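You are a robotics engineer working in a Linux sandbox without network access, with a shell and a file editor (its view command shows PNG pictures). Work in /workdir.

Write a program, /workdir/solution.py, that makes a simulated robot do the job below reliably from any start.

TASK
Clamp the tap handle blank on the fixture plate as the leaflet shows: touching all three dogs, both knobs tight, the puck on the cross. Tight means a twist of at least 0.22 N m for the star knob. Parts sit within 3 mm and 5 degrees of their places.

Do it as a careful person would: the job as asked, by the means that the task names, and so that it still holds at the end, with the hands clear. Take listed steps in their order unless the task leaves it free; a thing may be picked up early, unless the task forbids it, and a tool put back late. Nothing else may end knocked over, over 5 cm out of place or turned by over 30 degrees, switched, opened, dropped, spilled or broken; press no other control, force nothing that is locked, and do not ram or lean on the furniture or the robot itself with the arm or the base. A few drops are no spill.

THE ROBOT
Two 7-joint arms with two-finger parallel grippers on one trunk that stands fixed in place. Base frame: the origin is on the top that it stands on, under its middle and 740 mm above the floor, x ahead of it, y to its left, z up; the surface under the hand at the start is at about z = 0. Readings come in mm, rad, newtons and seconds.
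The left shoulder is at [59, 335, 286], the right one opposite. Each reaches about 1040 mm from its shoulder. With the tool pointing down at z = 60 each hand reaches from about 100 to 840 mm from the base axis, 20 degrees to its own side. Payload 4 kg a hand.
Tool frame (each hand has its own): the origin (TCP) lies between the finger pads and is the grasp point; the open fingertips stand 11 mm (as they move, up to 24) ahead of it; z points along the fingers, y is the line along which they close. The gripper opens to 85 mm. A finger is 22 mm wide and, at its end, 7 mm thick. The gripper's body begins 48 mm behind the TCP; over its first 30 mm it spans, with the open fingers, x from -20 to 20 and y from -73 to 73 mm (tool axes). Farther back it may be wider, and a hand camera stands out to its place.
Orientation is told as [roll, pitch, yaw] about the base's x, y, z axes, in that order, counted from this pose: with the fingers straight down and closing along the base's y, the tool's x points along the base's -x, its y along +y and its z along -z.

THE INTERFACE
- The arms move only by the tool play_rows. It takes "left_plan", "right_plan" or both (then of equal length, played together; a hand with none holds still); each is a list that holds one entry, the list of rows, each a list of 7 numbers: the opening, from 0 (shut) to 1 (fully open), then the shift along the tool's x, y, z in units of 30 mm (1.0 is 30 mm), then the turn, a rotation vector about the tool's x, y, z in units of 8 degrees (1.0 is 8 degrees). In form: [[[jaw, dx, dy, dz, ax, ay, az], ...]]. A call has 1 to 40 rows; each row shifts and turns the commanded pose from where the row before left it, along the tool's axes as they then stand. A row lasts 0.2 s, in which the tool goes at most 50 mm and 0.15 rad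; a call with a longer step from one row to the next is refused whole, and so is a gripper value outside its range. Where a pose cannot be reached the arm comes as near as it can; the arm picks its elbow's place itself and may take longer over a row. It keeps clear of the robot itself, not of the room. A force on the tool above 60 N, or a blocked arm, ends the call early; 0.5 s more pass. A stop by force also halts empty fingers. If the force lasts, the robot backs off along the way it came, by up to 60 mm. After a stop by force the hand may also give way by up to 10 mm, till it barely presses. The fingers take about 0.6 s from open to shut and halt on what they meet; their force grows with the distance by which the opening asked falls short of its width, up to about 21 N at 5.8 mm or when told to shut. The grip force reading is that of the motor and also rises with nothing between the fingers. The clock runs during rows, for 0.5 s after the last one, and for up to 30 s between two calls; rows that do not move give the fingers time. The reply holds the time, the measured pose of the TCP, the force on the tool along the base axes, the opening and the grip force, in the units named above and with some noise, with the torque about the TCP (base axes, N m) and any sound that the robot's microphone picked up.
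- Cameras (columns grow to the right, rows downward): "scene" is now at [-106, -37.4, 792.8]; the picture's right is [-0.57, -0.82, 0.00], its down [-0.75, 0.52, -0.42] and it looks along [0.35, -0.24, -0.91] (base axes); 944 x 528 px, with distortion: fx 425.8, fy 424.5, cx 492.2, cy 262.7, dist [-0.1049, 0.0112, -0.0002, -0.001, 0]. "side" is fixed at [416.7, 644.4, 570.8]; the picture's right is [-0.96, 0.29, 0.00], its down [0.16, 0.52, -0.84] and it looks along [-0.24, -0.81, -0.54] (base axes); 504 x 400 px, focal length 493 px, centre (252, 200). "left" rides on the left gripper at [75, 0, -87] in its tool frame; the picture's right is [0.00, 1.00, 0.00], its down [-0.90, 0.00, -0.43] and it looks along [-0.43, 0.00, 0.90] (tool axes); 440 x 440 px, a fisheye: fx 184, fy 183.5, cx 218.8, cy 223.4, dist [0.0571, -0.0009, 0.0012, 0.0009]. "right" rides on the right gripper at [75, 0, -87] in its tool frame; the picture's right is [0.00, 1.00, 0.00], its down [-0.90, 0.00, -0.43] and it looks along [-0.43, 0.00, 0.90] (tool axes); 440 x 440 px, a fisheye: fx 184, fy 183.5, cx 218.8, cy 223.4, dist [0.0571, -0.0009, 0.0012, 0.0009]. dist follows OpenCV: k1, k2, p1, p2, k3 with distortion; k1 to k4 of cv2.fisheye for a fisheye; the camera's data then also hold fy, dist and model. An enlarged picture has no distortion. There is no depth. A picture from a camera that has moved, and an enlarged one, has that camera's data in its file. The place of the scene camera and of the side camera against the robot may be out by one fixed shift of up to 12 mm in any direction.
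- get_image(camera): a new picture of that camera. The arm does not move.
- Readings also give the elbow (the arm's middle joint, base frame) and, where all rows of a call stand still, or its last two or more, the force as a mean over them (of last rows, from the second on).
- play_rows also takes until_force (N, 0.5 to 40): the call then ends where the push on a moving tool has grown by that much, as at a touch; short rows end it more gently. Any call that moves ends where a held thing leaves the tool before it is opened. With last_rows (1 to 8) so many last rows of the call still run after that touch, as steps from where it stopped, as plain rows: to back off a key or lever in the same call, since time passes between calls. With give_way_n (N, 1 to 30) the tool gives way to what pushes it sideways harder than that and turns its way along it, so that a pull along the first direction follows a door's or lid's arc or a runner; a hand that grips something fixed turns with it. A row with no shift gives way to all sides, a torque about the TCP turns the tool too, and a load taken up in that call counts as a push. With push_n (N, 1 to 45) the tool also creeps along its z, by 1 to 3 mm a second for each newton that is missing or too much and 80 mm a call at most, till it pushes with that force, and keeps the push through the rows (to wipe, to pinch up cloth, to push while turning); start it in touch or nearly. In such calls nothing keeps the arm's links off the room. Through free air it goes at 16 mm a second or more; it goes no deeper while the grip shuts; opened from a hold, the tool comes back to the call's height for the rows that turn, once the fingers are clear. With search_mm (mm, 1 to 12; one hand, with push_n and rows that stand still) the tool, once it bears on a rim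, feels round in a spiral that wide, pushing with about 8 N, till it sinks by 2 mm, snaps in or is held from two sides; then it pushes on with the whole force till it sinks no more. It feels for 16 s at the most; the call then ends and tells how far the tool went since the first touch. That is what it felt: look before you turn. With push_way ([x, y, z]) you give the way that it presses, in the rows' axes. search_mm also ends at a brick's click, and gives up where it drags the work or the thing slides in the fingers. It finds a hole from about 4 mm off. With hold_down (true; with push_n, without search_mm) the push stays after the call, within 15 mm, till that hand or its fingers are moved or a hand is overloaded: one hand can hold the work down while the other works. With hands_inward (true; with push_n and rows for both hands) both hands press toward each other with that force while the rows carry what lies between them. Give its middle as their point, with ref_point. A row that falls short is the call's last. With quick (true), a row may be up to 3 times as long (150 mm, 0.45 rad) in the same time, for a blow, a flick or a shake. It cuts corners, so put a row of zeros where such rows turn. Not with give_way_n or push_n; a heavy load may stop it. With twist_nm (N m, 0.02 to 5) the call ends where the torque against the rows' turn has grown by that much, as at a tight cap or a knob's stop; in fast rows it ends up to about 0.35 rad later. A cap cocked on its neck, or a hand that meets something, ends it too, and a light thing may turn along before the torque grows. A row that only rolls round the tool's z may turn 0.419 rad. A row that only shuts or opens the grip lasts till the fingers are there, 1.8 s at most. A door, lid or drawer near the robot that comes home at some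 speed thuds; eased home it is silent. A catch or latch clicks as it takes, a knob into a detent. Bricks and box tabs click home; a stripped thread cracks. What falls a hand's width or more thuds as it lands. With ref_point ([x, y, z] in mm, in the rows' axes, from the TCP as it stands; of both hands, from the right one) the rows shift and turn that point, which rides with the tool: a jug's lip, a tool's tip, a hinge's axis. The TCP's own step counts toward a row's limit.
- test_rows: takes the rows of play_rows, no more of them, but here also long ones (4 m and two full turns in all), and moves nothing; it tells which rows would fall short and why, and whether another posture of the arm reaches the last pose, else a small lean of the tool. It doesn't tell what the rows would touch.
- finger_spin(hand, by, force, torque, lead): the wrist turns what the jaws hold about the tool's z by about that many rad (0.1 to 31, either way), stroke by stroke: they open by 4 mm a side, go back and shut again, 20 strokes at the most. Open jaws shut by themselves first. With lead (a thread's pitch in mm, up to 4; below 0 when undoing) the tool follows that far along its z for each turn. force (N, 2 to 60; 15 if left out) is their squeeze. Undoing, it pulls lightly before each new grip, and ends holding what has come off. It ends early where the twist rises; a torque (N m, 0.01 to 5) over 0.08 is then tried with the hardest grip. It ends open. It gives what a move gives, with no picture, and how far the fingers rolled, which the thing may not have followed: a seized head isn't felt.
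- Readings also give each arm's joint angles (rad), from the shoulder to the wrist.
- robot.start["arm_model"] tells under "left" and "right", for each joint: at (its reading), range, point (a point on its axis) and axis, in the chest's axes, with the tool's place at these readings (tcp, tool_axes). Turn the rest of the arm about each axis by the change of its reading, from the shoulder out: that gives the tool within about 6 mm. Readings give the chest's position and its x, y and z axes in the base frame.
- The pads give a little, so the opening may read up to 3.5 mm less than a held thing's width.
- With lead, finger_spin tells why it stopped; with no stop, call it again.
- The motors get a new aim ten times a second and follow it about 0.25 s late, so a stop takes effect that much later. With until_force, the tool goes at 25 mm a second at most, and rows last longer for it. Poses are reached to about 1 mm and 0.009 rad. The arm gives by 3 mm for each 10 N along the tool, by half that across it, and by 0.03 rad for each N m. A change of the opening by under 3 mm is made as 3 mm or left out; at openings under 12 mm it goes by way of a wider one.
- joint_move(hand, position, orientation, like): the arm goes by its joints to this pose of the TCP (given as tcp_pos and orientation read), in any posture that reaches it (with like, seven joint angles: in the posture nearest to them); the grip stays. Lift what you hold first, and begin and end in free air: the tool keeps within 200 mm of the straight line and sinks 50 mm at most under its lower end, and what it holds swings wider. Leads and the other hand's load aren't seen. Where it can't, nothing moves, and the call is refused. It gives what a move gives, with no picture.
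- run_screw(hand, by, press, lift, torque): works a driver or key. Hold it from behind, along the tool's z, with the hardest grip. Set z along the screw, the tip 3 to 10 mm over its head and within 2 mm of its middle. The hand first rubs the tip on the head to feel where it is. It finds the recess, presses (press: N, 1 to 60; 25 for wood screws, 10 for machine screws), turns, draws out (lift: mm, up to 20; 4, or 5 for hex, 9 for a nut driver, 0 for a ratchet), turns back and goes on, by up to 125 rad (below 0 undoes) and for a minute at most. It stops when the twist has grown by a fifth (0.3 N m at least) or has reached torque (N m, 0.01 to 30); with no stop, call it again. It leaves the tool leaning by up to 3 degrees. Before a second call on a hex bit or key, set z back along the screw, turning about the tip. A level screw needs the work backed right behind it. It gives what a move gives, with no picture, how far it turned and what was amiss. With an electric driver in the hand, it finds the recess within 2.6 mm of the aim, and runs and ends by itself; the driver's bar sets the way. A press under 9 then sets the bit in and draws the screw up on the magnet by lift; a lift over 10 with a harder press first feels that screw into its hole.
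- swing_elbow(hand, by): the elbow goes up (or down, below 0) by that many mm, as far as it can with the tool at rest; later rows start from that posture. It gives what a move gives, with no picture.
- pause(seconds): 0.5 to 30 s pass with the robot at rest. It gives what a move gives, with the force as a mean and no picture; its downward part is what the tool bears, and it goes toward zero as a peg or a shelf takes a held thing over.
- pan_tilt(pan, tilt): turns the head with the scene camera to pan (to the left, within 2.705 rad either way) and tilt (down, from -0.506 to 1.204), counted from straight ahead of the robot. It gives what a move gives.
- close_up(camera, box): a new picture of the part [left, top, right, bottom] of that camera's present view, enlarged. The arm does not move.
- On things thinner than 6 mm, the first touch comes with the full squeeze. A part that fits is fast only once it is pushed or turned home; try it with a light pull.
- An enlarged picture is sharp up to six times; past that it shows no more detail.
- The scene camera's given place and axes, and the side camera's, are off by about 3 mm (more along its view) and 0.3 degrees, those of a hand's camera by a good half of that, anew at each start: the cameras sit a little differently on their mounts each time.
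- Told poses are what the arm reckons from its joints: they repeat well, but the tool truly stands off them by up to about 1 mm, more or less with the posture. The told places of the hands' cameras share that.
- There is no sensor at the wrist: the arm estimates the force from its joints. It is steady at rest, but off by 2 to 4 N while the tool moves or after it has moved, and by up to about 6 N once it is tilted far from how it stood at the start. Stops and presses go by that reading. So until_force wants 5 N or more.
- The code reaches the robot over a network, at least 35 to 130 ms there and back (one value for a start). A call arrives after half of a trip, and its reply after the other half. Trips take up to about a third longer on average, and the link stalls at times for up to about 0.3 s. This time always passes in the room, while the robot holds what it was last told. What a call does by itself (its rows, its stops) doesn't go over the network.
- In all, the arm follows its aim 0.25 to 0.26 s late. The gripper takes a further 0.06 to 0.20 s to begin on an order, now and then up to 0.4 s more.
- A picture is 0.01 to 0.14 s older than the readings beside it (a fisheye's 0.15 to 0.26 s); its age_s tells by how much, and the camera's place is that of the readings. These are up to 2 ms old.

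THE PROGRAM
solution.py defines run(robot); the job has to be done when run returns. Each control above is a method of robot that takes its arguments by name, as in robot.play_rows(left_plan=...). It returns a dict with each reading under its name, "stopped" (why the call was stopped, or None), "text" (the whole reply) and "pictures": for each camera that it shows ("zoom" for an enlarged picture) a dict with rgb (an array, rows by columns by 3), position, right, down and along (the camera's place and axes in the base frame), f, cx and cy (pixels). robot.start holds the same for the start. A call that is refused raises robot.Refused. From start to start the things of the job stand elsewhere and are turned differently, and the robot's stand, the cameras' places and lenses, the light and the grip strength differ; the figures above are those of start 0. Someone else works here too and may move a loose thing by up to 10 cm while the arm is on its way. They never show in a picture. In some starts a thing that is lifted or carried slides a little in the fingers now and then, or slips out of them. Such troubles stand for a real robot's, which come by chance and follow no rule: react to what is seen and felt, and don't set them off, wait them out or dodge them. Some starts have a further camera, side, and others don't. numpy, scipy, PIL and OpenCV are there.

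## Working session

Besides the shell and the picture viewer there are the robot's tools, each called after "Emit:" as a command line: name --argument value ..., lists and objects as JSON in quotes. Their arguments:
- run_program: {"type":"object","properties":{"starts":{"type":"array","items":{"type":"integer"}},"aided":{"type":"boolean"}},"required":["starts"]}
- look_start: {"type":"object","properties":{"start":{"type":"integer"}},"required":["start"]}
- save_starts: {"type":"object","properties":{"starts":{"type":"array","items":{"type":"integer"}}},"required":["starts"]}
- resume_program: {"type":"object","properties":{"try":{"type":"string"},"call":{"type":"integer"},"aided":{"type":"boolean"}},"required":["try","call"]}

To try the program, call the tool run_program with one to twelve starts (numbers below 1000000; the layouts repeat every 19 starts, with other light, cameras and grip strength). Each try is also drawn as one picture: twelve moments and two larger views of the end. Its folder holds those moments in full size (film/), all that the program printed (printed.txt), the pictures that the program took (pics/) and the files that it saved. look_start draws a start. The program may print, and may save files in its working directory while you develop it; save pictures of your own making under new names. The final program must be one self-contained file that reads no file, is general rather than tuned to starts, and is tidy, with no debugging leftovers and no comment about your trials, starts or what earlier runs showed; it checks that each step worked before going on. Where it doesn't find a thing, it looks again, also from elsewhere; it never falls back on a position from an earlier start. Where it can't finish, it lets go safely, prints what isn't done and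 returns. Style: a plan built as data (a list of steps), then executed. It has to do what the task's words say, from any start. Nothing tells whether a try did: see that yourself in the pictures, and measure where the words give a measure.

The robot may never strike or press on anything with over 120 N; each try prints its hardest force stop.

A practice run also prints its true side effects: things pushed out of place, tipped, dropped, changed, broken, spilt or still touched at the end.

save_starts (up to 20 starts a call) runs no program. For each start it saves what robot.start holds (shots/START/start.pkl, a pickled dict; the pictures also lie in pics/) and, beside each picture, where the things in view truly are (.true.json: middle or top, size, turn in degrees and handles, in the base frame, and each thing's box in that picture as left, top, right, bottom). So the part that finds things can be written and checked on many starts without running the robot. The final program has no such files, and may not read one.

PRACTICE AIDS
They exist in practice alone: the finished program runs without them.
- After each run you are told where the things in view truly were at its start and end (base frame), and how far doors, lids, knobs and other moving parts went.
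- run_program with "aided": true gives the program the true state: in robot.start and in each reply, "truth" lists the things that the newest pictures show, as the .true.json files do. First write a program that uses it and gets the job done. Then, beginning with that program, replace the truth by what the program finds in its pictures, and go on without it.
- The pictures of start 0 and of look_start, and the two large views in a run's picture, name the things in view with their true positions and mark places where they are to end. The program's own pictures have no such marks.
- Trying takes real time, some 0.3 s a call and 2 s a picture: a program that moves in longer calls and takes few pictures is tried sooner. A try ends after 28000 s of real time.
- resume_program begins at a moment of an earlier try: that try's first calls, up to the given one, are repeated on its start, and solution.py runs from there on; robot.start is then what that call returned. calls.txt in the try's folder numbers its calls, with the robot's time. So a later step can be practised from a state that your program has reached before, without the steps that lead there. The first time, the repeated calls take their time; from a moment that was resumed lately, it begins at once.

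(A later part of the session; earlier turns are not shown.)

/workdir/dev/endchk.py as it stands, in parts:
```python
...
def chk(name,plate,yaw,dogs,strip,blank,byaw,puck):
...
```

Emit:
run_program --starts '[240,241,242,243,244,245,246,247,249,258]'

```text
start 240: the program ran to its end; ended at 1155 s after 762 calls; force stops 0; side effects: none; picture: runs/069_start240/film.png
truly, at the start (base frame, mm): fixture plate middle [252.0, -29.0, 35.0], turned -166.0 degrees; brass stop dog middle [168.0, 268.0, 18.0], turned 111.0 degrees; brass stop dog middle [321.0, 200.0, 30.0], turned 86.0 degrees; brass stop dog middle [349.0, 157.0, 30.0], turned -46.0 degrees; fiberboard spoil strip middle [340.0, -487.0, 26.0], turned 0.0 degrees; walnut tap handle blank middle [339.0, -400.0, 34.0], turned 0.0 degrees; touch-off puck middle [307.0, 360.0, 15.0], turned 132.0 degrees; heel post middle [288.0, 106.0, 11.0], turned 15.0 degrees; clamp bar middle [279.0, -323.0, 28.0], turned -90.0 degrees; heel post middle [203.0, 347.0, 35.0], turned 79.0 degrees; clamp bar middle [399.0, -322.0, 28.0], turned -90.0 degrees; star knob middle [396.0, 328.0, 24.0], turned -6.0 degrees; star knob middle [373.0, 222.0, 24.0], turned 162.0 degrees; green t-shirt middle [548.0, 728.0, 48.0], its own corners (two of the hem, then the upper outer ends) [[642.0, 736.0, 7.0], [537.0, 709.0, 6.0], [628.0, 857.0, 16.0], [617.0, 668.0, 5.0]], the middle of its top edge [437.0, 760.0, 9.0], 12% lying open; fixture leaflet middle [573.0, -1.0, 133.0], turned -92.0 degrees; shirt tub middle [540.0, 750.0, 43.0], turned -90.0 degrees
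truly, at the end (base frame, mm): fixture plate middle [252.0, -28.0, 35.0], turned -166.0 degrees; brass stop dog middle [313.0, -85.0, 22.0], turned 161.0 degrees; brass stop dog middle [182.0, -118.0, 22.0], turned -177.0 degrees; brass stop dog middle [390.0, -19.0, 23.0], turned -42.0 degrees; fiberboard spoil strip middle [263.0, -61.0, 22.0], turned 14.0 degrees; walnut tap handle blank middle [263.0, -60.0, 38.0], turned 14.0 degrees; touch-off puck middle [264.0, -61.0, 58.0], turned -173.0 degrees; heel post middle [149.0, 14.0, 27.0], turned -109.0 degrees; clamp bar middle [334.0, 19.0, 56.0], turned -164.0 degrees; heel post middle [324.0, 57.0, 27.0], turned 97.0 degrees; clamp bar middle [159.0, -26.0, 56.0], turned -165.0 degrees; star knob middle [160.0, -30.0, 73.0], turned -120.0 degrees; star knob middle [334.0, 14.0, 73.0], turned 178.0 degrees; blue towel middle [172.0, -647.0, 24.0], its own corners [[168.0, -592.0, 1.0], [44.0, -625.0, 15.0], [167.0, -695.0, 48.0], [299.0, -560.0, 1.0]], 22% lying open; folded green t-shirt middle [143.0, 766.0, 29.0], turned -89.0 degrees; folded green t-shirt middle [160.0, 771.0, 9.0], turned -91.0 degrees
Trouble with "put the dog at (-45, 70)": the dog slipped out of the fingers
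The blank is clamped.

start 241: the program ran to its end; ended at 948 s after 615 calls; force stops 0; side effects: none; picture: runs/069_start241/film.png
truly, at the start (base frame, mm): fixture plate middle [270.0, -200.0, 35.0], turned -90.0 degrees; brass stop dog middle [157.0, 140.0, 18.0], turned 70.0 degrees; brass stop dog middle [231.0, 178.0, 30.0], turned 99.0 degrees; brass stop dog middle [264.0, 23.0, 30.0], turned 170.0 degrees; fiberboard spoil strip middle [304.0, -608.0, 26.0], turned 0.0 degrees; walnut tap handle blank middle [304.0, -521.0, 34.0], turned 0.0 degrees; touch-off puck middle [366.0, 5.0, 20.0], turned 170.0 degrees; heel post middle [234.0, 132.0, 31.0], turned -15.0 degrees; clamp bar middle [245.0, -443.0, 28.0], turned -90.0 degrees; heel post middle [188.0, 192.0, 23.0], turned -33.0 degrees; clamp bar middle [365.0, -443.0, 28.0], turned -90.0 degrees; star knob middle [382.0, 189.0, 24.0], turned 180.0 degrees; star knob middle [357.0, 66.0, 24.0], turned 94.0 degrees; fixture leaflet middle [553.0, -98.0, 133.0], turned -92.0 degrees; pin board middle [285.0, 92.0, 14.0], turned -86.0 degrees
truly, at the end (base frame, mm): fixture plate middle [270.0, -200.0, 35.0], turned -90.0 degrees; brass stop dog middle [341.0, -290.0, 22.0], turned 45.0 degrees; brass stop dog middle [341.0, -155.0, 22.0], turned 79.0 degrees; brass stop dog middle [295.0, -64.0, 22.0], turned 165.0 degrees; fiberboard spoil strip middle [305.0, -197.0, 22.0], turned 90.0 degrees; walnut tap handle blank middle [305.0, -197.0, 38.0], turned 90.0 degrees; touch-off puck middle [305.0, -197.0, 58.0], turned 144.0 degrees; heel post middle [206.0, -290.0, 27.0], turned -15.0 degrees; clamp bar middle [247.0, -290.0, 56.0], turned -90.0 degrees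; heel post middle [205.0, -110.0, 27.0], turned 47.0 degrees; clamp bar middle [245.0, -110.0, 56.0], turned -90.0 degrees; star knob middle [250.0, -290.0, 73.0], turned 142.0 degrees; star knob middle [250.0, -110.0, 73.0], turned 63.0 degrees; folded green t-shirt middle [143.0, 616.0, 29.0], turned -89.0 degrees; folded green t-shirt middle [160.0, 621.0, 9.0], turned -91.0 degrees; stock board middle [304.0, -523.0, 11.0], turned -90.0 degrees
The blank is clamped.

start 242: the program ran to its end; ended at 1255 s after 779 calls; force stops 0; side effects: none; picture: runs/069_start242/film.png
truly, at the start (base frame, mm): fixture plate middle [268.0, -79.0, 35.0], turned 164.0 degrees; brass stop dog middle [184.0, 353.0, 30.0], turned 92.0 degrees; brass stop dog middle [243.0, 290.0, 27.0], turned -20.0 degrees; brass stop dog middle [133.0, 228.0, 8.0], turned -96.0 degrees; fiberboard spoil strip middle [303.0, -452.0, 26.0], turned 8.0 degrees; walnut tap handle blank middle [291.0, -366.0, 34.0], turned 8.0 degrees; touch-off puck middle [279.0, 140.0, 16.0], turned -82.0 degrees; heel post middle [455.0, 248.0, 11.0], turned 85.0 degrees; clamp bar middle [221.0, -297.0, 28.0], turned -82.0 degrees; heel post middle [138.0, 209.0, 11.0], turned 85.0 degrees; clamp bar middle [340.0, -281.0, 28.0], turned -82.0 degrees; star knob middle [392.0, 321.0, 24.0], turned -12.0 degrees; star knob middle [358.0, 189.0, 24.0], turned -145.0 degrees; fixture leaflet middle [570.0, -15.0, 133.0], turned -90.0 degrees; pin board middle [286.0, 248.0, 14.0], turned -94.0 degrees; green t-shirt middle [548.0, 728.0, 48.0], its own corners (two of the hem, then the upper outer ends) [[642.0, 736.0, 7.0], [537.0, 708.0, 6.0], [629.0, 857.0, 16.0], [617.0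, 668.0, 5.0]], the middle of its top edge [438.0, 760.0, 9.0], 12% lying open
truly, at the end (base frame, mm): fixture plate middle [268.0, -79.0, 35.0], turned 164.0 degrees; brass stop dog middle [392.0, -139.0, 22.0], turned -99.0 degrees; brass stop dog middle [292.0, -159.0, 22.0], turned -27.0 degrees; brass stop dog middle [162.0, -122.0, 22.0], turned -162.0 degrees; fiberboard spoil strip middle [261.0, -113.0, 22.0], turned -16.0 degrees; walnut tap handle blank middle [261.0, -112.0, 38.0], turned -15.0 degrees; touch-off puck middle [261.0, -113.0, 58.0], turned -141.0 degrees; heel post middle [372.0, -40.0, 27.0], turned 43.0 degrees; clamp bar middle [362.0, -79.0, 56.0], turned 164.0 degrees; heel post middle [199.0, 9.0, 27.0], turned 153.0 degrees; clamp bar middle [188.0, -32.0, 56.0], turned 165.0 degrees; star knob middle [360.0, -84.0, 73.0], turned -98.0 degrees; star knob middle [187.0, -35.0, 73.0], turned 134.0 degrees; blue towel middle [172.0, -647.0, 24.0], its own corners [[167.0, -592.0, 1.0], [44.0, -625.0, 15.0], [166.0, -695.0, 48.0], [298.0, -560.0, 1.0]], 22% lying open; folded green t-shirt middle [144.0, 766.0, 29.0], turned -89.0 degrees; folded green t-shirt middle [161.0, 771.0, 9.0], turned -91.0 degrees
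Trouble with "put the dog at (-135, 25)": no free way for the right hand
Trouble with "put the dog at (-135, 25)": no free way for the right hand
Trouble with "put the dog at (-135, 25)": no free way for the right hand
Trouble with "put the strip at (-2.4, 34.9)": something has moved at the strip
The blank is clamped.

start 243: the program ran to its end; ended at 1203 s after 764 calls; force stops 0; side effects: none; picture: runs/069_start243/film.png
truly, at the start (base frame, mm): fixture plate middle [220.0, -200.0, 35.0], turned -90.0 degrees; brass stop dog middle [264.0, 188.0, 30.0], turned 13.0 degrees; brass stop dog middle [116.0, 31.0, 18.0], turned -74.0 degrees; brass stop dog middle [217.0, 4.0, 30.0], turned -101.0 degrees; fiberboard spoil strip middle [238.0, -623.0, 26.0], turned -7.0 degrees; walnut tap handle blank middle [249.0, -536.0, 34.0], turned -7.0 degrees; touch-off puck middle [257.0, 20.0, 20.0], turned 8.0 degrees; heel post middle [210.0, 211.0, 15.0], turned -11.0 degrees; clamp bar middle [199.0, -452.0, 28.0], turned -97.0 degrees; heel post middle [166.0, 196.0, 35.0], turned 107.0 degrees; clamp bar middle [318.0, -466.0, 28.0], turned -97.0 degrees; star knob middle [326.0, 212.0, 12.0], turned -126.0 degrees; star knob middle [337.0, 73.0, 24.0], turned 150.0 degrees; fixture leaflet middle [518.0, -144.0, 133.0], turned -93.0 degrees; pin board middle [240.0, 100.0, 14.0], turned -90.0 degrees
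truly, at the end (base frame, mm): fixture plate middle [220.0, -200.0, 35.0], turned -90.0 degrees; brass stop dog middle [291.0, -155.0, 22.0], turned -72.0 degrees; brass stop dog middle [291.0, -289.0, 22.0], turned -75.0 degrees; brass stop dog middle [245.0, -64.0, 22.0], turned -104.0 degrees; fiberboard spoil strip middle [255.0, -197.0, 22.0], turned 90.0 degrees; walnut tap handle blank middle [255.0, -197.0, 38.0], turned 90.0 degrees; touch-off puck middle [256.0, -197.0, 58.0], turned -37.0 degrees; heel post middle [155.0, -290.0, 27.0], turned 118.0 degrees; clamp bar middle [196.0, -289.0, 56.0], turned -89.0 degrees; heel post middle [155.0, -110.0, 27.0], turned 168.0 degrees; clamp bar middle [197.0, -109.0, 56.0], turned -90.0 degrees; star knob middle [200.0, -110.0, 73.0], turned -106.0 degrees; star knob middle [200.0, -290.0, 73.0], turned -165.0 degrees; stock board middle [248.0, -538.0, 11.0], turned -97.0 degrees; folded green t-shirt middle [93.0, 616.0, 29.0], turned -89.0 degrees; folded green t-shirt middle [110.0, 621.0, 9.0], turned -91.0 degrees
Trouble with "put the post at (90, -65)": something has moved at the post
The blank is clamped.

start 244: the program ran to its end; ended at 1066 s after 708 calls; force stops 0; side effects: none; picture: runs/069_start244/film.png
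truly, at the start (base frame, mm): fixture plate middle [220.0, -200.0, 35.0], turned -90.0 degrees; brass stop dog middle [287.0, 19.0, 30.0], turned -143.0 degrees; brass stop dog middle [193.0, -8.0, 18.0], turned 140.0 degrees; brass stop dog middle [211.0, 26.0, 30.0], turned 59.0 degrees; fiberboard spoil strip middle [260.0, -605.0, 26.0], turned 0.0 degrees; walnut tap handle blank middle [260.0, -518.0, 34.0], turned 0.0 degrees; touch-off puck middle [352.0, 7.0, 16.0], turned 43.0 degrees; heel post middle [179.0, 91.0, 35.0], turned -139.0 degrees; clamp bar middle [201.0, -440.0, 28.0], turned -90.0 degrees; heel post middle [291.0, 163.0, 35.0], turned 172.0 degrees; clamp bar middle [321.0, -440.0, 28.0], turned -90.0 degrees; star knob middle [260.0, 103.0, 24.0], turned 178.0 degrees; star knob middle [351.0, 95.0, 12.0], turned -174.0 degrees; fixture leaflet middle [502.0, -161.0, 133.0], turned -94.0 degrees; pin board middle [225.0, 100.0, 14.0], turned -88.0 degrees; stock board middle [260.0, -520.0, 11.0], turned -90.0 degrees
truly, at the end (base frame, mm): fixture plate middle [220.0, -200.0, 35.0], turned -90.0 degrees; brass stop dog middle [245.0, -65.0, 22.0], turned -124.0 degrees; brass stop dog middle [290.0, -290.0, 22.0], turned 156.0 degrees; brass stop dog middle [290.0, -155.0, 22.0], turned 34.0 degrees; fiberboard spoil strip middle [255.0, -198.0, 22.0], turned 90.0 degrees; walnut tap handle blank middle [254.0, -197.0, 38.0], turned 90.0 degrees; touch-off puck middle [255.0, -197.0, 58.0], turned -41.0 degrees; heel post middle [155.0, -290.0, 27.0], turned -112.0 degrees; clamp bar middle [195.0, -289.0, 56.0], turned -89.0 degrees; heel post middle [155.0, -110.0, 27.0], turned -96.0 degrees; clamp bar middle [196.0, -111.0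, 56.0], turned -89.0 degrees; star knob middle [200.0, -110.0, 73.0], turned -160.0 degrees; star knob middle [200.0, -290.0, 73.0], turned -156.0 degrees; folded green t-shirt middle [93.0, 616.0, 29.0], turned -89.0 degrees; stock board middle [260.0, -520.0, 11.0], turned -90.0 degrees; folded green t-shirt middle [110.0, 621.0, 9.0], turned -91.0 degrees
The blank is clamped.

start 245: the program ran to its end; ended at 1405 s after 874 calls; force stops 0; side effects: none; picture: runs/069_start245/film.png
truly, at the start (base frame, mm): fixture plate middle [184.0, -91.0, 35.0], turned -90.0 degrees; brass stop dog middle [194.0, 83.0, 22.0], turned 156.0 degrees; brass stop dog middle [343.0, 110.0, 30.0], turned -63.0 degrees; brass stop dog middle [264.0, 180.0, 30.0], turned 32.0 degrees; fiberboard spoil strip middle [311.0, -540.0, 26.0], turned 0.0 degrees; walnut tap handle blank middle [310.0, -453.0, 34.0], turned 0.0 degrees; touch-off puck middle [220.0, 147.0, 20.0], turned 12.0 degrees; heel post middle [278.0, 244.0, 35.0], turned -58.0 degrees; clamp bar middle [250.0, -376.0, 28.0], turned -90.0 degrees; heel post middle [94.0, 140.0, 11.0], turned 91.0 degrees; clamp bar middle [370.0, -375.0, 28.0], turned -90.0 degrees; star knob middle [349.0, 231.0, 24.0], turned 94.0 degrees; star knob middle [317.0, 162.0, 24.0], turned 92.0 degrees; fixture leaflet middle [495.0, -67.0, 133.0], turned -91.0 degrees; green t-shirt middle [498.0, 678.0, 48.0], its own corners (two of the hem, then the upper outer ends) [[592.0, 686.0, 7.0], [487.0, 658.0, 6.0], [579.0, 807.0, 16.0], [567.0, 618.0, 5.0]], the middle of its top edge [388.0, 710.0, 9.0], 12% lying open; shirt tub middle [490.0, 700.0, 43.0], turned -90.0 degrees
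truly, at the end (base frame, mm): fixture plate middle [185.0, -90.0, 35.0], turned -90.0 degrees; brass stop dog middle [255.0, -180.0, 22.0], turned -162.0 degrees; brass stop dog middle [209.0, 45.0, 22.0], turned -135.0 degrees; brass stop dog middle [255.0, -45.0, 22.0], turned 53.0 degrees; fiberboard spoil strip middle [219.0, -88.0, 22.0], turned 90.0 degrees; walnut tap handle blank middle [219.0, -88.0, 38.0], turned 90.0 degrees; touch-off puck middle [219.0, -88.0, 58.0], turned 25.0 degrees; heel post middle [119.0, 0.0, 27.0], turned -31.0 degrees; clamp bar middle [161.0, 0.0, 56.0], turned -90.0 degrees; heel post middle [119.0, -181.0, 27.0], turned -11.0 degrees; clamp bar middle [161.0, -180.0, 56.0], turned -89.0 degrees; star knob middle [165.0, -180.0, 73.0], turned 10.0 degrees; star knob middle [164.0, 0.0, 73.0], turned 142.0 degrees; blue towel middle [122.0, -697.0, 24.0], its own corners [[117.0, -642.0, 1.0], [-6.0, -675.0, 15.0], [116.0, -745.0, 48.0], [248.0, -610.0, 1.0]], 22% lying open; folded green t-shirt middle [94.0, 716.0, 29.0], turned -89.0 degrees; folded green t-shirt middle [111.0, 721.0, 9.0], turned -91.0 degrees
Trouble with "put the strip at (-2.4, 34.9)": the strip slipped out of the fingers
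Trouble with "put the post at (90, -65)": the post slipped out of the fingers
Trouble with "put the post at (90, -65)": the post slipped out of the fingers
Trouble with "put the post at (90, -65)": the fingers met something on their way to the post
The blank is clamped.

start 246: the program ran to its end; ended at 411 s after 248 calls; force stops 0; side effects: none; picture: runs/069_start246/film.png
truly, at the start (base frame, mm): fixture plate middle [270.0, -100.0, 35.0], turned -90.0 degrees; brass stop dog middle [169.0, 242.0, 18.0], turned 7.0 degrees; brass stop dog middle [160.0, 174.0, 13.0], turned 102.0 degrees; brass stop dog middle [246.0, 192.0, 30.0], turned -72.0 degrees; fiberboard spoil strip middle [289.0, -501.0, 26.0], turned -1.0 degrees; walnut tap handle blank middle [291.0, -414.0, 34.0], turned -1.0 degrees; touch-off puck middle [278.0, 74.0, 14.0], turned -12.0 degrees; heel post middle [200.0, 296.0, 35.0], turned -66.0 degrees; clamp bar middle [232.0, -336.0, 28.0], turned -91.0 degrees; heel post middle [333.0, 121.0, 35.0], turned -146.0 degrees; clamp bar middle [352.0, -337.0, 28.0], turned -91.0 degrees; star knob middle [418.0, 115.0, 12.0], turned 66.0 degrees; star knob middle [321.0, 177.0, 24.0], turned -90.0 degrees; fixture leaflet middle [568.0, -43.0, 133.0], turned -88.0 degrees; pin board middle [290.0, 200.0, 14.0], turned -90.0 degrees
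truly, at the end (base frame, mm): fixture plate middle [270.0, -100.0, 35.0], turned -90.0 degrees; brass stop dog middle [340.0, -55.0, 22.0], turned 136.0 degrees; brass stop dog middle [340.0, -190.0, 22.0], turned 99.0 degrees; brass stop dog middle [295.0, 35.0, 22.0], turned -90.0 degrees; fiberboard spoil strip middle [350.0, -483.0, 26.0], turned 8.0 degrees; walnut tap handle blank middle [291.0, -414.0, 34.0], turned -1.0 degrees; touch-off puck middle [278.0, 74.0, 14.0], turned -12.0 degrees; heel post middle [200.0, 296.0, 35.0], turned -66.0 degrees; clamp bar middle [232.0, -336.0, 28.0], turned -91.0 degrees; heel post middle [333.0, 121.0, 35.0], turned -146.0 degrees; clamp bar middle [352.0, -337.0, 28.0], turned -91.0 degrees; star knob middle [418.0, 115.0, 12.0], turned 66.0 degrees; star knob middle [321.0, 177.0, 24.0], turned -90.0 degrees; blue towel middle [172.0, -697.0, 24.0], its own corners [[168.0, -642.0, 1.0], [44.0, -675.0, 15.0], [167.0, -745.0, 48.0], [299.0, -610.0, 1.0]], 22% lying open; folded green t-shirt middle [143.0, 716.0, 29.0], turned -89.0 degrees; folded green t-shirt middle [160.0, 721.0, 9.0], turned -91.0 degrees
Trouble with "put the strip at (-2.4, 34.9)": the strip slipped out of the fingers
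Trouble with "put the strip at (-2.4, 34.9)": there is no way to take the strip
Trouble with "put the strip at (-2.4, 34.9)": there is no way to take the strip
Trouble with "put the strip at (-2.4, 34.9)": there is no way to take the strip
Trouble with "put the strip at (-2.4, 34.9)": there is no way to take the strip
Trouble with "put the strip at (-2.4, 34.9)": there is no way to take the strip
Trouble with "put the strip at (-2.4, 34.9)": there is no way to take the strip
Trouble with "put the strip at (-2.4, 34.9)": there is no way to take the strip
Trouble with "put the strip at (-2.4, 34.9)": there is no way to take the strip
Trouble with "put the strip at (-2.4, 34.9)": there is no way to take the strip
Trouble with "put the strip at (-2.4, 34.9)": there is no way to take the strip
Trouble with "put the strip at (-2.4, 34.9)": there is no way to take the strip
Not done: put the strip at (-2.4, 34.9); snug the strip at (-2.4, 34.9); put the blank at (-2.4, 34.9); snug the blank at (-2.4, 34.9); put the post at (-90, -65); put the post at (90, -65); put the bar at (-90, -20); put the bar at (90, -20); put the knob at (-90, -20); put the knob at (90, -20); snug the blank at (-2.4, 34.9); square the bar at (-90, -20); square the bar at (90, -20); tighten the knob at (-90, -20); tighten the knob at (90, -20); verify the blank at (-2.4, 34.9); put the puck at (-2.4, 34.9); check the plate at (0, 0)

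start 247: the program ran to its end; ended at 1112 s after 756 calls; force stops 0; side effects: none; picture: runs/069_start247/film.png
truly, at the start (base frame, mm): fixture plate middle [247.0, -143.0, 35.0], turned 168.0 degrees; brass stop dog middle [181.0, 112.0, 30.0], turned 20.0 degrees; brass stop dog middle [401.0, 197.0, 30.0], turned 150.0 degrees; brass stop dog middle [271.0, 208.0, 18.0], turned -172.0 degrees; fiberboard spoil strip middle [299.0, -611.0, 26.0], turned -1.0 degrees; walnut tap handle blank middle [302.0, -524.0, 34.0], turned -1.0 degrees; touch-off puck middle [271.0, 13.0, 20.0], turned -90.0 degrees; heel post middle [177.0, 6.0, 35.0], turned -9.0 degrees; clamp bar middle [244.0, -444.0, 28.0], turned -91.0 degrees; heel post middle [320.0, 164.0, 23.0], turned 40.0 degrees; clamp bar middle [364.0, -447.0, 28.0], turned -91.0 degrees; star knob middle [333.0, 109.0, 24.0], turned -9.0 degrees; star knob middle [329.0, 33.0, 24.0], turned -134.0 degrees; fixture leaflet middle [557.0, -214.0, 133.0], turned -91.0 degrees; pin board middle [290.0, 100.0, 14.0], turned -90.0 degrees
truly, at the end (base frame, mm): fixture plate middle [248.0, -143.0, 35.0], turned 168.0 degrees; brass stop dog middle [146.0, -194.0, 22.0], turned 91.0 degrees; brass stop dog middle [278.0, -221.0, 22.0], turned -116.0 degrees; brass stop dog middle [376.0, -195.0, 22.0], turned 135.0 degrees; fiberboard spoil strip middle [244.0, -178.0, 22.0], turned -12.0 degrees; walnut tap handle blank middle [244.0, -178.0, 38.0], turned -12.0 degrees; touch-off puck middle [244.0, -177.0, 58.0], turned -109.0 degrees; heel post middle [349.0, -98.0, 27.0], turned -19.0 degrees; clamp bar middle [166.0, -101.0, 56.0], turned 169.0 degrees; heel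 post middle [174.0, -61.0, 27.0], turned -84.0 degrees; clamp bar middle [342.0, -137.0, 56.0], turned 169.0 degrees; star knob middle [164.0, -106.0, 73.0], turned 43.0 degrees; star knob middle [340.0, -142.0, 73.0], turned -137.0 degrees; folded green t-shirt middle [144.0, 616.0, 29.0], turned -89.0 degrees; folded green t-shirt middle [161.0, 621.0, 9.0], turned -91.0 degrees; stock board middle [302.0, -526.0, 11.0], turned -91.0 degrees
The blank is clamped.

start 249: the program ran to its end; ended at 1078 s after 712 calls; force stops 0; side effects: none; picture: runs/069_start249/film.png
truly, at the start (base frame, mm): fixture plate middle [220.0, -100.0, 35.0], turned -90.0 degrees; brass stop dog middle [284.0, 282.0, 30.0], turned 72.0 degrees; brass stop dog middle [279.0, 244.0, 30.0], turned 173.0 degrees; brass stop dog middle [269.0, 103.0, 30.0], turned -154.0 degrees; fiberboard spoil strip middle [315.0, -543.0, 26.0], turned -2.0 degrees; walnut tap handle blank middle [317.0, -456.0, 34.0], turned -2.0 degrees; touch-off puck middle [322.0, 105.0, 20.0], turned -11.0 degrees; heel post middle [90.0, 264.0, 11.0], turned -93.0 degrees; clamp bar middle [259.0, -376.0, 28.0], turned -92.0 degrees; heel post middle [271.0, 145.0, 35.0], turned -169.0 degrees; clamp bar middle [379.0, -380.0, 28.0], turned -92.0 degrees; star knob middle [364.0, 263.0, 24.0], turned -146.0 degrees; star knob middle [218.0, 136.0, 24.0], turned 83.0 degrees; fixture leaflet middle [497.0, -72.0, 133.0], turned -86.0 degrees; green t-shirt middle [498.0, 678.0, 48.0], its own corners (two of the hem, then the upper outer ends) [[592.0, 686.0, 7.0], [487.0, 658.0, 6.0], [579.0, 807.0, 16.0], [567.0, 618.0, 5.0]], the middle of its top edge [388.0, 710.0, 9.0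], 12% lying open; shirt tub middle [490.0, 700.0, 43.0], turned -90.0 degrees
truly, at the end (base frame, mm): fixture plate middle [220.0, -99.0, 35.0], turned -90.0 degrees; brass stop dog middle [245.0, 36.0, 22.0], turned 33.0 degrees; brass stop dog middle [290.0, -54.0, 22.0], turned 46.0 degrees; brass stop dog middle [290.0, -189.0, 22.0], turned 154.0 degrees; fiberboard spoil strip middle [255.0, -97.0, 22.0], turned 90.0 degrees; walnut tap handle blank middle [254.0, -97.0, 38.0], turned 90.0 degrees; touch-off puck middle [255.0, -98.0, 58.0], turned -7.0 degrees; heel post middle [155.0, -189.0, 27.0], turned -173.0 degrees; clamp bar middle [195.0, -189.0, 56.0], turned -89.0 degrees; heel post middle [155.0, -9.0, 27.0], turned 85.0 degrees; clamp bar middle [196.0, -8.0, 56.0], turned -90.0 degrees; star knob middle [200.0, -189.0, 73.0], turned -169.0 degrees; star knob middle [200.0, -9.0, 73.0], turned 128.0 degrees; blue towel middle [122.0, -697.0, 24.0], its own corners [[117.0, -642.0, 1.0], [-6.0, -675.0, 15.0], [116.0, -745.0, 48.0], [248.0, -610.0, 1.0]], 22% lying open; folded green t-shirt middle [94.0, 716.0, 29.0], turned -89.0 degrees; folded green t-shirt middle [111.0, 721.0, 9.0], turned -91.0 degrees
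Trouble with "put the strip at (-2.4, 34.9)": there is no way to take the strip
Trouble with "put the strip at (-2.4, 34.9)": there is no way to take the strip
Trouble with "put the post at (90, -65)": something has moved at the post
The blank is clamped.

start 258: the program ran to its end; ended at 1113 s after 738 calls; force stops 0; side effects: none; picture: runs/069_start258/film.png
truly, at the start (base frame, mm): fixture plate middle [270.0, -150.0, 35.0], turned -90.0 degrees; brass stop dog middle [288.0, 42.0, 18.0], turned -178.0 degrees; brass stop dog middle [244.0, 174.0, 27.0], turned 101.0 degrees; brass stop dog middle [224.0, 256.0, 18.0], turned 56.0 degrees; fiberboard spoil strip middle [295.0, -551.0, 26.0], turned -4.0 degrees; walnut tap handle blank middle [301.0, -464.0, 34.0], turned -4.0 degrees; touch-off puck middle [390.0, 121.0, 20.0], turned -55.0 degrees; heel post middle [249.0, 36.0, 14.0], turned 17.0 degrees; clamp bar middle [246.0, -382.0, 28.0], turned -94.0 degrees; heel post middle [166.0, 241.0, 23.0], turned 53.0 degrees; clamp bar middle [366.0, -390.0, 28.0], turned -94.0 degrees; star knob middle [353.0, 219.0, 24.0], turned -97.0 degrees; star knob middle [378.0, 40.0, 18.0], turned -91.0 degrees; green t-shirt middle [548.0, 628.0, 48.0], its own corners (two of the hem, then the upper outer ends) [[642.0, 636.0, 7.0], [537.0, 609.0, 6.0], [628.0, 757.0, 16.0], [617.0, 568.0, 5.0]], the middle of its top edge [437.0, 660.0, 9.0], 12% lying open; fixture leaflet middle [567.0, -93.0, 133.0], turned -94.0 degrees; shirt tub middle [540.0, 650.0, 43.0], turned -90.0 degrees
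truly, at the end (base frame, mm): fixture plate middle [270.0, -150.0, 35.0], turned -90.0 degrees; brass stop dog middle [295.0, -14.0, 22.0], turned -168.0 degrees; brass stop dog middle [341.0, -240.0, 22.0], turned 168.0 degrees; brass stop dog middle [341.0, -104.0, 22.0], turned 50.0 degrees; fiberboard spoil strip middle [305.0, -147.0, 22.0], turned 90.0 degrees; walnut tap handle blank middle [305.0, -147.0, 38.0], turned 90.0 degrees; touch-off puck middle [305.0, -147.0, 58.0], turned -112.0 degrees; heel post middle [205.0, -240.0, 27.0], turned -12.0 degrees; clamp bar middle [246.0, -239.0, 56.0], turned -89.0 degrees; heel post middle [206.0, -60.0, 27.0], turned 130.0 degrees; clamp bar middle [246.0, -59.0, 56.0], turned -88.0 degrees; star knob middle [250.0, -60.0, 73.0], turned 84.0 degrees; star knob middle [251.0, -240.0, 73.0], turned -106.0 degrees; folded green t-shirt middle [143.0, 666.0, 29.0], turned -89.0 degrees; blue towel middle [172.0, -747.0, 24.0], its own corners [[168.0, -692.0, 1.0], [44.0, -725.0, 15.0], [167.0, -795.0, 48.0], [299.0, -660.0, 1.0]], 22% lying open; folded green t-shirt middle [160.0, 671.0, 9.0], turned -91.0 degrees
The blank is clamped.
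```

```bash
cd /workdir; cmp solution.py dev/sol.py && echo same; ls runs | tail -15; cat dev/endchk.py; ls runs/069_start240
```

```text
same
065_start237
065_start238
065_start239
067_start230
068_start230
069_start240
069_start241
069_start242
069_start243
069_start244
069_start245
069_start246
069_start247
069_start249
069_start258
import numpy as np,sys
def chk(name,plate,yaw,dogs,strip,blank,byaw,puck):
    a=np.radians(yaw); R=np.array([[np.cos(a),np.sin(a)],[-np.sin(a),np.cos(a)]])
    D=np.array(dogs,float); L=(D-plate)@R.T
    N=np.array([min([(-135,25),(-45,70),(90,70)],key=lambda n:np.hypot(*(l-n))) for l in L],float)
    P=np.vstack([D,plate]); Q=np.vstack([N,[0,0]]); p=P-P.mean(0); q=Q-Q.mean(0)
    a=np.arctan2((q[:,0]*p[:,1]-q[:,1]*p[:,0]).sum(),(p*q).sum()); R=np.array([[np.cos(a),np.sin(a)],[-np.sin(a),np.cos(a)]]); o=P.mean(0)-Q.mean(0)@R
    f=lambda x:((np.array(x)-o)@R.T-[-2.4,34.9]).round(1)
    print(name,'strip',f(strip),'blank',f(blank),'dyaw',round((byaw-np.degrees(a)+90)%180-90,1),'puck-blank',round(np.hypot(*np.subtract(puck,blank)),1))
calls.txt
film
film.png
pics
printed.txt
solution.py
```

```bash
cd /workdir; for d in runs/069_*; do echo "== $d"; cat $d/printed.txt | cut -c1-200 | head -30; done; ls runs/069_start240/film; cd dev; python -c "
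from endchk import chk
chk('240',(252,-28),-166,[(313,-85),(182,-118),(390,-19)],(263,-61),(263,-60),14,(263,-60))
chk('242',(268,-79),164,[(392,-139),(292,-159),(162,-122)],(261,-112),(261,-112),-15,(261,-112))
"
```

```text
== runs/069_start240
Trouble with "put the dog at (-45, 70)": the dog slipped out of the fingers
The blank is clamped.
== runs/069_start241
The blank is clamped.
== runs/069_start242
Trouble with "put the dog at (-135, 25)": no free way for the right hand
Trouble with "put the dog at (-135, 25)": no free way for the right hand
Trouble with "put the dog at (-135, 25)": no free way for the right hand
Trouble with "put the strip at (-2.4, 34.9)": something has moved at the strip
The blank is clamped.
== runs/069_start243
Trouble with "put the post at (90, -65)": something has moved at the post
The blank is clamped.
== runs/069_start244
The blank is clamped.
== runs/069_start245
Trouble with "put the strip at (-2.4, 34.9)": the strip slipped out of the fingers
Trouble with "put the post at (90, -65)": the post slipped out of the fingers
Trouble with "put the post at (90, -65)": the post slipped out of the fingers
Trouble with "put the post at (90, -65)": the fingers met something on their way to the post
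The blank is clamped.
== runs/069_start246
Trouble with "put the strip at (-2.4, 34.9)": the strip slipped out of the fingers
Trouble with "put the strip at (-2.4, 34.9)": there is no way to take the strip
Trouble with "put the strip at (-2.4, 34.9)": there is no way to take the strip
Trouble with "put the strip at (-2.4, 34.9)": there is no way to take the strip
Trouble with "put the strip at (-2.4, 34.9)": there is no way to take the strip
Trouble with "put the strip at (-2.4, 34.9)": there is no way to take the strip
Trouble with "put the strip at (-2.4, 34.9)": there is no way to take the strip
Trouble with "put the strip at (-2.4, 34.9)": there is no way to take the strip
Trouble with "put the strip at (-2.4, 34.9)": there is no way to take the strip
Trouble with "put the strip at (-2.4, 34.9)": there is no way to take the strip
Trouble with "put the strip at (-2.4, 34.9)": there is no way to take the strip
Trouble with "put the strip at (-2.4, 34.9)": there is no way to take the strip
Not done: put the strip at (-2.4, 34.9); snug the strip at (-2.4, 34.9); put the blank at (-2.4, 34.9); snug the blank at (-2.4, 34.9); put the post at (-90, -65); put the post at (90, -65); put the b
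== runs/069_start247
The blank is clamped.
== runs/069_start249
Trouble with "put the strip at (-2.4, 34.9)": there is no way to take the strip
Trouble with "put the strip at (-2.4, 34.9)": there is no way to take the strip
Trouble with "put the post at (90, -65)": something has moved at the post
The blank is clamped.
== runs/069_start258
The blank is clamped.
00_0s.png
01_42s.png
02_95s.png
03_136s.png
04_192s.png
05_299s.png
06_412s.png
07_633s.png
08_742s.png
09_870s.png
10_1072s.png
11_1155s.png
240 strip [ 0.1 -0.3] blank [-0.1 -1.3] dyaw -0.2 puck-blank 0.0
242 strip [ 0.2 -1.2] blank [ 0.2 -1.2] dyaw 0.6 puck-blank 0.0
```

```bash
cd /workdir; wc -l src/*; cat src/p6*.py
```

```text
   101 src/p1_geometry.py
   243 src/p2_shapes.py
   264 src/p3_arm.py
    46 src/p4_camera.py
   428 src/p5_vision.py
   213 src/p6_grips.py
   278 src/p7_cell.py
   480 src/p8_work.py
    50 src/p9_plan.py
  2103 total
# ---------------------------------------------------------------- choosing how to hold a thing

FINGER_ROOM = 9.0  # how much wider than a thing the fingers are opened
EASED = shift(z=2.5)  # coming close to what lies below costs less than coming close to what stands beside


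@dataclass
class Grips:
    """Ways to hold a kind of thing at one width: tool poses in its frame, with a cost for holding it poorly."""
    width: float
    tools: np.ndarray
    costs: np.ndarray
    exact: bool = True  # whether the thing keeps its pose as the fingers shut


def rate_grips(width, centre, spots, axes, aside, depth):
    """Grips with the tips `depth` past the centre, and which of the spots around the centre their pads bear on."""
    tip = fingertip(width)
    tools = shift(*centre) @ axes @ DOWN @ shift(-aside, 0, depth - tip)
    local = carry(inverse(tools), centre + spots)
    on_pad = (np.abs(local[..., 0]) < 11) & (local[..., 2] < tip)
    contact = on_pad.sum(1) / on_pad.sum(1).max()
    lever = norm(on_pad @ spots) / np.maximum(on_pad.sum(1), 1)
    return tools, np.where(contact > 0.3, 5 * (1 - contact) ** 2 + lever / 6 + np.abs(aside) / 12, np.inf), on_pad


@functools.cache
def grips_across(kind, max_pitch=180, by_pin=False):
    """Grips that close across a round thing's body, or its pin, pitched from its own upright by up to max_pitch."""
    solid = SOLIDS[kind][by_pin]
    width, height = 2 * solid.half_x if by_pin else WIDTHS[kind], solid.high - solid.low
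    pitch, aside, depth = grid(range(-165, 181, 15), range(-9, 10, 3), np.arange(-4.5, 16, 2.5))
    x, z = grid([-8.3, 8.3] if solid.lobe_depth else [0], np.arange(0.5 - height / 2, height / 2))
    centre = (solid.low + height / 2) * Z
    tools, costs, on_pad = rate_grips(width, centre, np.c_[x, 0 * x, z], turn(Y, pitch), aside, depth)
    usable = np.isfinite(costs) & (np.abs(pitch) <= max_pitch)
    if solid.lobe_depth:
        usable &= (on_pad.reshape(len(tools), 2, -1).sum(2).min(1) >= 3) & (depth < 9)
    if by_pin:
        balls = gripper_balls(width)
        usable &= (solid_distance(SOLIDS[kind][0], carry(tools, balls[:, :3])) - balls[:, 3]).min(1) > 1.5
    return Grips(width, tools[usable], (costs + np.abs(pitch) / 60 + 5 * by_pin)[usable])


@functools.cache
def grips_from_above(kind, roll=0):
    """Grips across the middle of a long part that lies rolled about its length by a multiple of 90 degrees."""
    solid = SOLIDS[kind][0]
    width, height = np.roll([2 * solid.half_y, solid.high], roll // 90)
    pitches, asides = ((-56, -48, 48, 56), range(-9, 10, 3)) if roll == 180 else (range(-40, 41, 8), [0])
    pitch, aside, depth, flip = grid(pitches, asides, np.arange(-6, 11, 1.0), range(0, SYMMETRY[kind], 180))
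    x, z = grid(range(-10, 11, 2), np.arange(0.5 - height / 2, height / 2))
    tools, costs, _ = rate_grips(width, np.zeros(3), np.c_[x, 0 * x, z], turn(Y, pitch) @ turn(Z, flip), aside, depth)
    usable = np.isfinite(costs) & (lowest(tools, gripper_balls(width)) > 1.5 - height / 2)
    tools = shift(solid.x, 0, solid.high / 2) @ turn(X, -float(roll)) @ tools
    return Grips(width, tools[usable], (costs + np.abs(pitch) / 60)[usable])


@functools.cache
def grips_endwise(kind, skew=0):
    """Grips that close on the two ends of a round thing, or askew to its axis."""
    aside, depth, flip = grid(range(-9, 10, 3), np.arange(2, 11, 2.0), [0, 180])
    axes = turn(X, 90.0) @ turn(Z, float(skew))
    rims = rim_points(kind) @ axes[:3, :3]
    low, high = rims.min(0), rims.max(0)
    width, centre = (high - low)[1], axes[:3, :3] @ (low + high) / 2
    spots = carry(axes @ turn(X, 90.0), circle(7, 0, 0, 0))
    tools, costs, _ = rate_grips(width, centre, spots, axes @ turn(Z, flip), aside, depth)
    spins, usable = grid(np.arange(0, 15, 15 if skew else 2.5), np.flatnonzero(np.isfinite(costs)))
    return Grips(width, turn(Z, spins) @ tools[usable], costs[usable] + (8 if skew else 3), exact=not skew)


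def grips_at(point, facing, width=0, opening=0):
    """Ways to have the fingertips at a point of the plate, with upright sides that face a heading.

    These sides are the pads if the fingers are to shut to a width, else the edges of the shut fingers.
    """
    lean, flip = grid(range(-30, 31, 15), (0, 180))
    axes = turn(Z, facing) @ turn(X, lean) @ turn(Z, flip + 90 * (width > 0)) @ DOWN @ shift(z=-fingertip(width))
    return Grips(opening, shift(*point) @ shift(z=-lowest(axes, gripper_balls(width)[:8])) @ axes, np.abs(lean) / 15)


def plain_grips(kind):
    return grips_across(kind) if is_round(kind) else grips_from_above(kind)


def all_grips(kind, last_resort):
    """The families of grips by which a thing can at least be moved elsewhere: the sound ones, or the poor ones."""
    sound, poor = [plain_grips(kind)], []
    if kind == 'bar':
        sound += [grips_from_above(kind, roll) for roll in (90, -90, 180)]
    if is_round(kind):
        sound.append(grips_endwise(kind))
        poor += [grips_endwise(kind, skew) for skew in range(-75, 76, 15) if skew]
    if kind in ('dog', 'knob', 'post'):
        (poor if kind == 'post' else sound).append(grips_across(kind, by_pin=True))
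    return poor if last_resort else sound


def alike(kind, pose):
    """The poses of a thing that can't be told from the given one; for a round thing one has a level y."""
    if SYMMETRY[kind] < 60 and tilt(pose) > 1:
        pose = pose @ turn(Z, np.degrees(np.arctan2(pose[2, 1], pose[2, 0])))
    return pose @ turn(Z, np.arange(0, 360, SYMMETRY[kind]))


def backed_off(tools, balls):
    """The poses from which hands come in along their fingers."""
    return tools @ shift(z=-np.maximum(65, (HIGH - lowest(tools, balls)) / np.maximum(-tools[..., 2, 2], 0.4)))


def cost_of_room(room):
    return np.where(room > 1.5, 0.2 * np.maximum(0, 6 - room) ** 2, np.inf)


class Options:
    """What it costs to have the hand at a thing, for each grip (rows) and each of its like poses (columns)."""

    def __init__(self, arm, thing, pose, grips, opening, roll):
        self.arm, self.thing, self.poses = arm, thing, alike(thing.kind, pose)
        self.open, self.shut = gripper_balls(opening), gripper_balls(grips.width)
        self.rolls = turn(Z, np.arange(30, roll + 1, 30.0))
        self.tools = self.poses @ grips.tools[:, None]
        lean = angle(self.tools[..., :3, 2], -Z)
        usable = (lean < 63) & (lowest(self.tools, self.shut[:8]) > 1.5)
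        self.plain, self.cost = np.full((2, *lean.shape), np.inf)
        self.checked = np.zeros(lean.shape, bool)
        if usable.any():
            tools = self.tools[usable]
            room = arm.clearance(np.array([np.eye(4), EASED])[:, None] @ tools, self.shut[:8], [thing])
            self.plain[usable] = (lean[usable] / 25) ** 2 + np.where(room[0] > 1.5, self.cost_for_arm(tools), np.inf)
            self.cost[usable] = self.plain[usable] + cost_of_room(room[1])

    def cost_for_arm(self, tools):
        """The cost of tool poses that are awkward, near the robot's body, or like those that have failed."""
        arm = self.arm
        cost, body = 0.3 * arm.effort(tools), np.full(len(tools), 70.0)
        if World(arm.cell.trunk).distance_to_things(origin(tools)).min() < 70:
            body = arm.body_clearance(tools)
        for failure in arm.failures:
            distance, degrees = apart(tools, failure)
            cost += (distance < 120) * (4 * (degrees < 25) + 3 * (degrees < 8))
        for pose in arm.out_of_reach:
            distance, degrees = apart(tools, pose)
            cost[(distance < 20) & (degrees < 8) & ((body < arm.body_clearance(pose) + 3) | (body > 20))] = np.inf
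        return cost + cost_of_room(0.35 * body + 2)

    def check(self, rows):
        """Brings the cost of the best option of each of these grips up to date with the whole way in and out."""
        columns = self.cost[rows].argmin(1)
        fresh = ~self.checked[rows, columns]
        if not fresh.any():
            return
        index = rows[fresh], columns[fresh]
        tools = EASED @ self.tools[index][:, None]
        hover, rolled = backed_off(tools, self.open), tools @ self.rolls
        empty = np.concatenate([tools @ shift(z=-np.array([0, 8, 20, 40])), rolled], 1)
        loaded = shift(z=np.array([0, 15, 40, 90])) @ tools
        stations = np.concatenate([tools, hover, loaded[:, -1:], rolled], 1)
        room = np.min([self.arm.clearance(empty, self.open, [self.thing]).min(1),
                       self.arm.clearance(loaded, self.shut, [self.thing]).min(1),
                       self.arm.clearance(hover, self.open, [self.thing]).min(1) - 4,
                       self.arm.body_clearance(stations).min(1) * 0.35 + 2], 0)
        joints, reach = self.arm.posture(stations)
        free = (reach.min(1) > 0.04) & (self.arm.link_clearance(joints[:, :3]).min(1) > 5)
        self.cost[index] = np.where(free, self.plain[index] + cost_of_room(room), np.inf)
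        self.checked[index] = True

    def sure_cost(self):
        return np.where(self.checked, self.cost, np.inf)


@dataclass
class Move:
    """A way for an arm to take a thing and to set it at a target."""
    cost: float
    arm: Arm
    thing: Thing
    grips: Grips
    opening: float
    grip: np.ndarray  # the tool's pose in the thing's frame
    start: np.ndarray  # the thing's pose now, as this grip counts it
    target: np.ndarray


def plan_move(arm, thing, grips, target=None, room=FINGER_ROOM, roll=0):
    """The cheapest free way to hold a thing where it is and at the target, where the hand can then roll; or None."""
    poses = [pose for pose in (None if thing is arm.held else thing.pose, target) if pose is not None]
    ends = [Options(arm, thing, pose, grips, grips.width + room, roll * (pose is poses[-1])) for pose in poses]
    for _ in range(40):
        hoped = grips.costs + sum(end.cost.min(1) for end in ends)
        sure = grips.costs + sum(end.sure_cost().min(1) for end in ends)
        if sure.min() <= hoped.min() + 0.4:
            break
        for end in ends:
            end.check(np.argsort(hoped)[:min(30, np.isfinite(hoped).sum())])
    row = sure.argmin()
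    if np.isinf(sure[row]):
        return None
    start, target = (end.poses[end.sure_cost()[row].argmin()] for end in (ends[0], ends[-1]))
    return Move(sure[row], arm, thing, grips, grips.width + room, grips.tools[row], start, target)


def cheapest(moves, good_enough=5.0):
    """The first good move, else the cheapest; or None."""
    best = None
    for move in filter(None, moves):
        best = move if best is None or move.cost < best.cost else best
        if best.cost < good_enough:
            break
    return best
```

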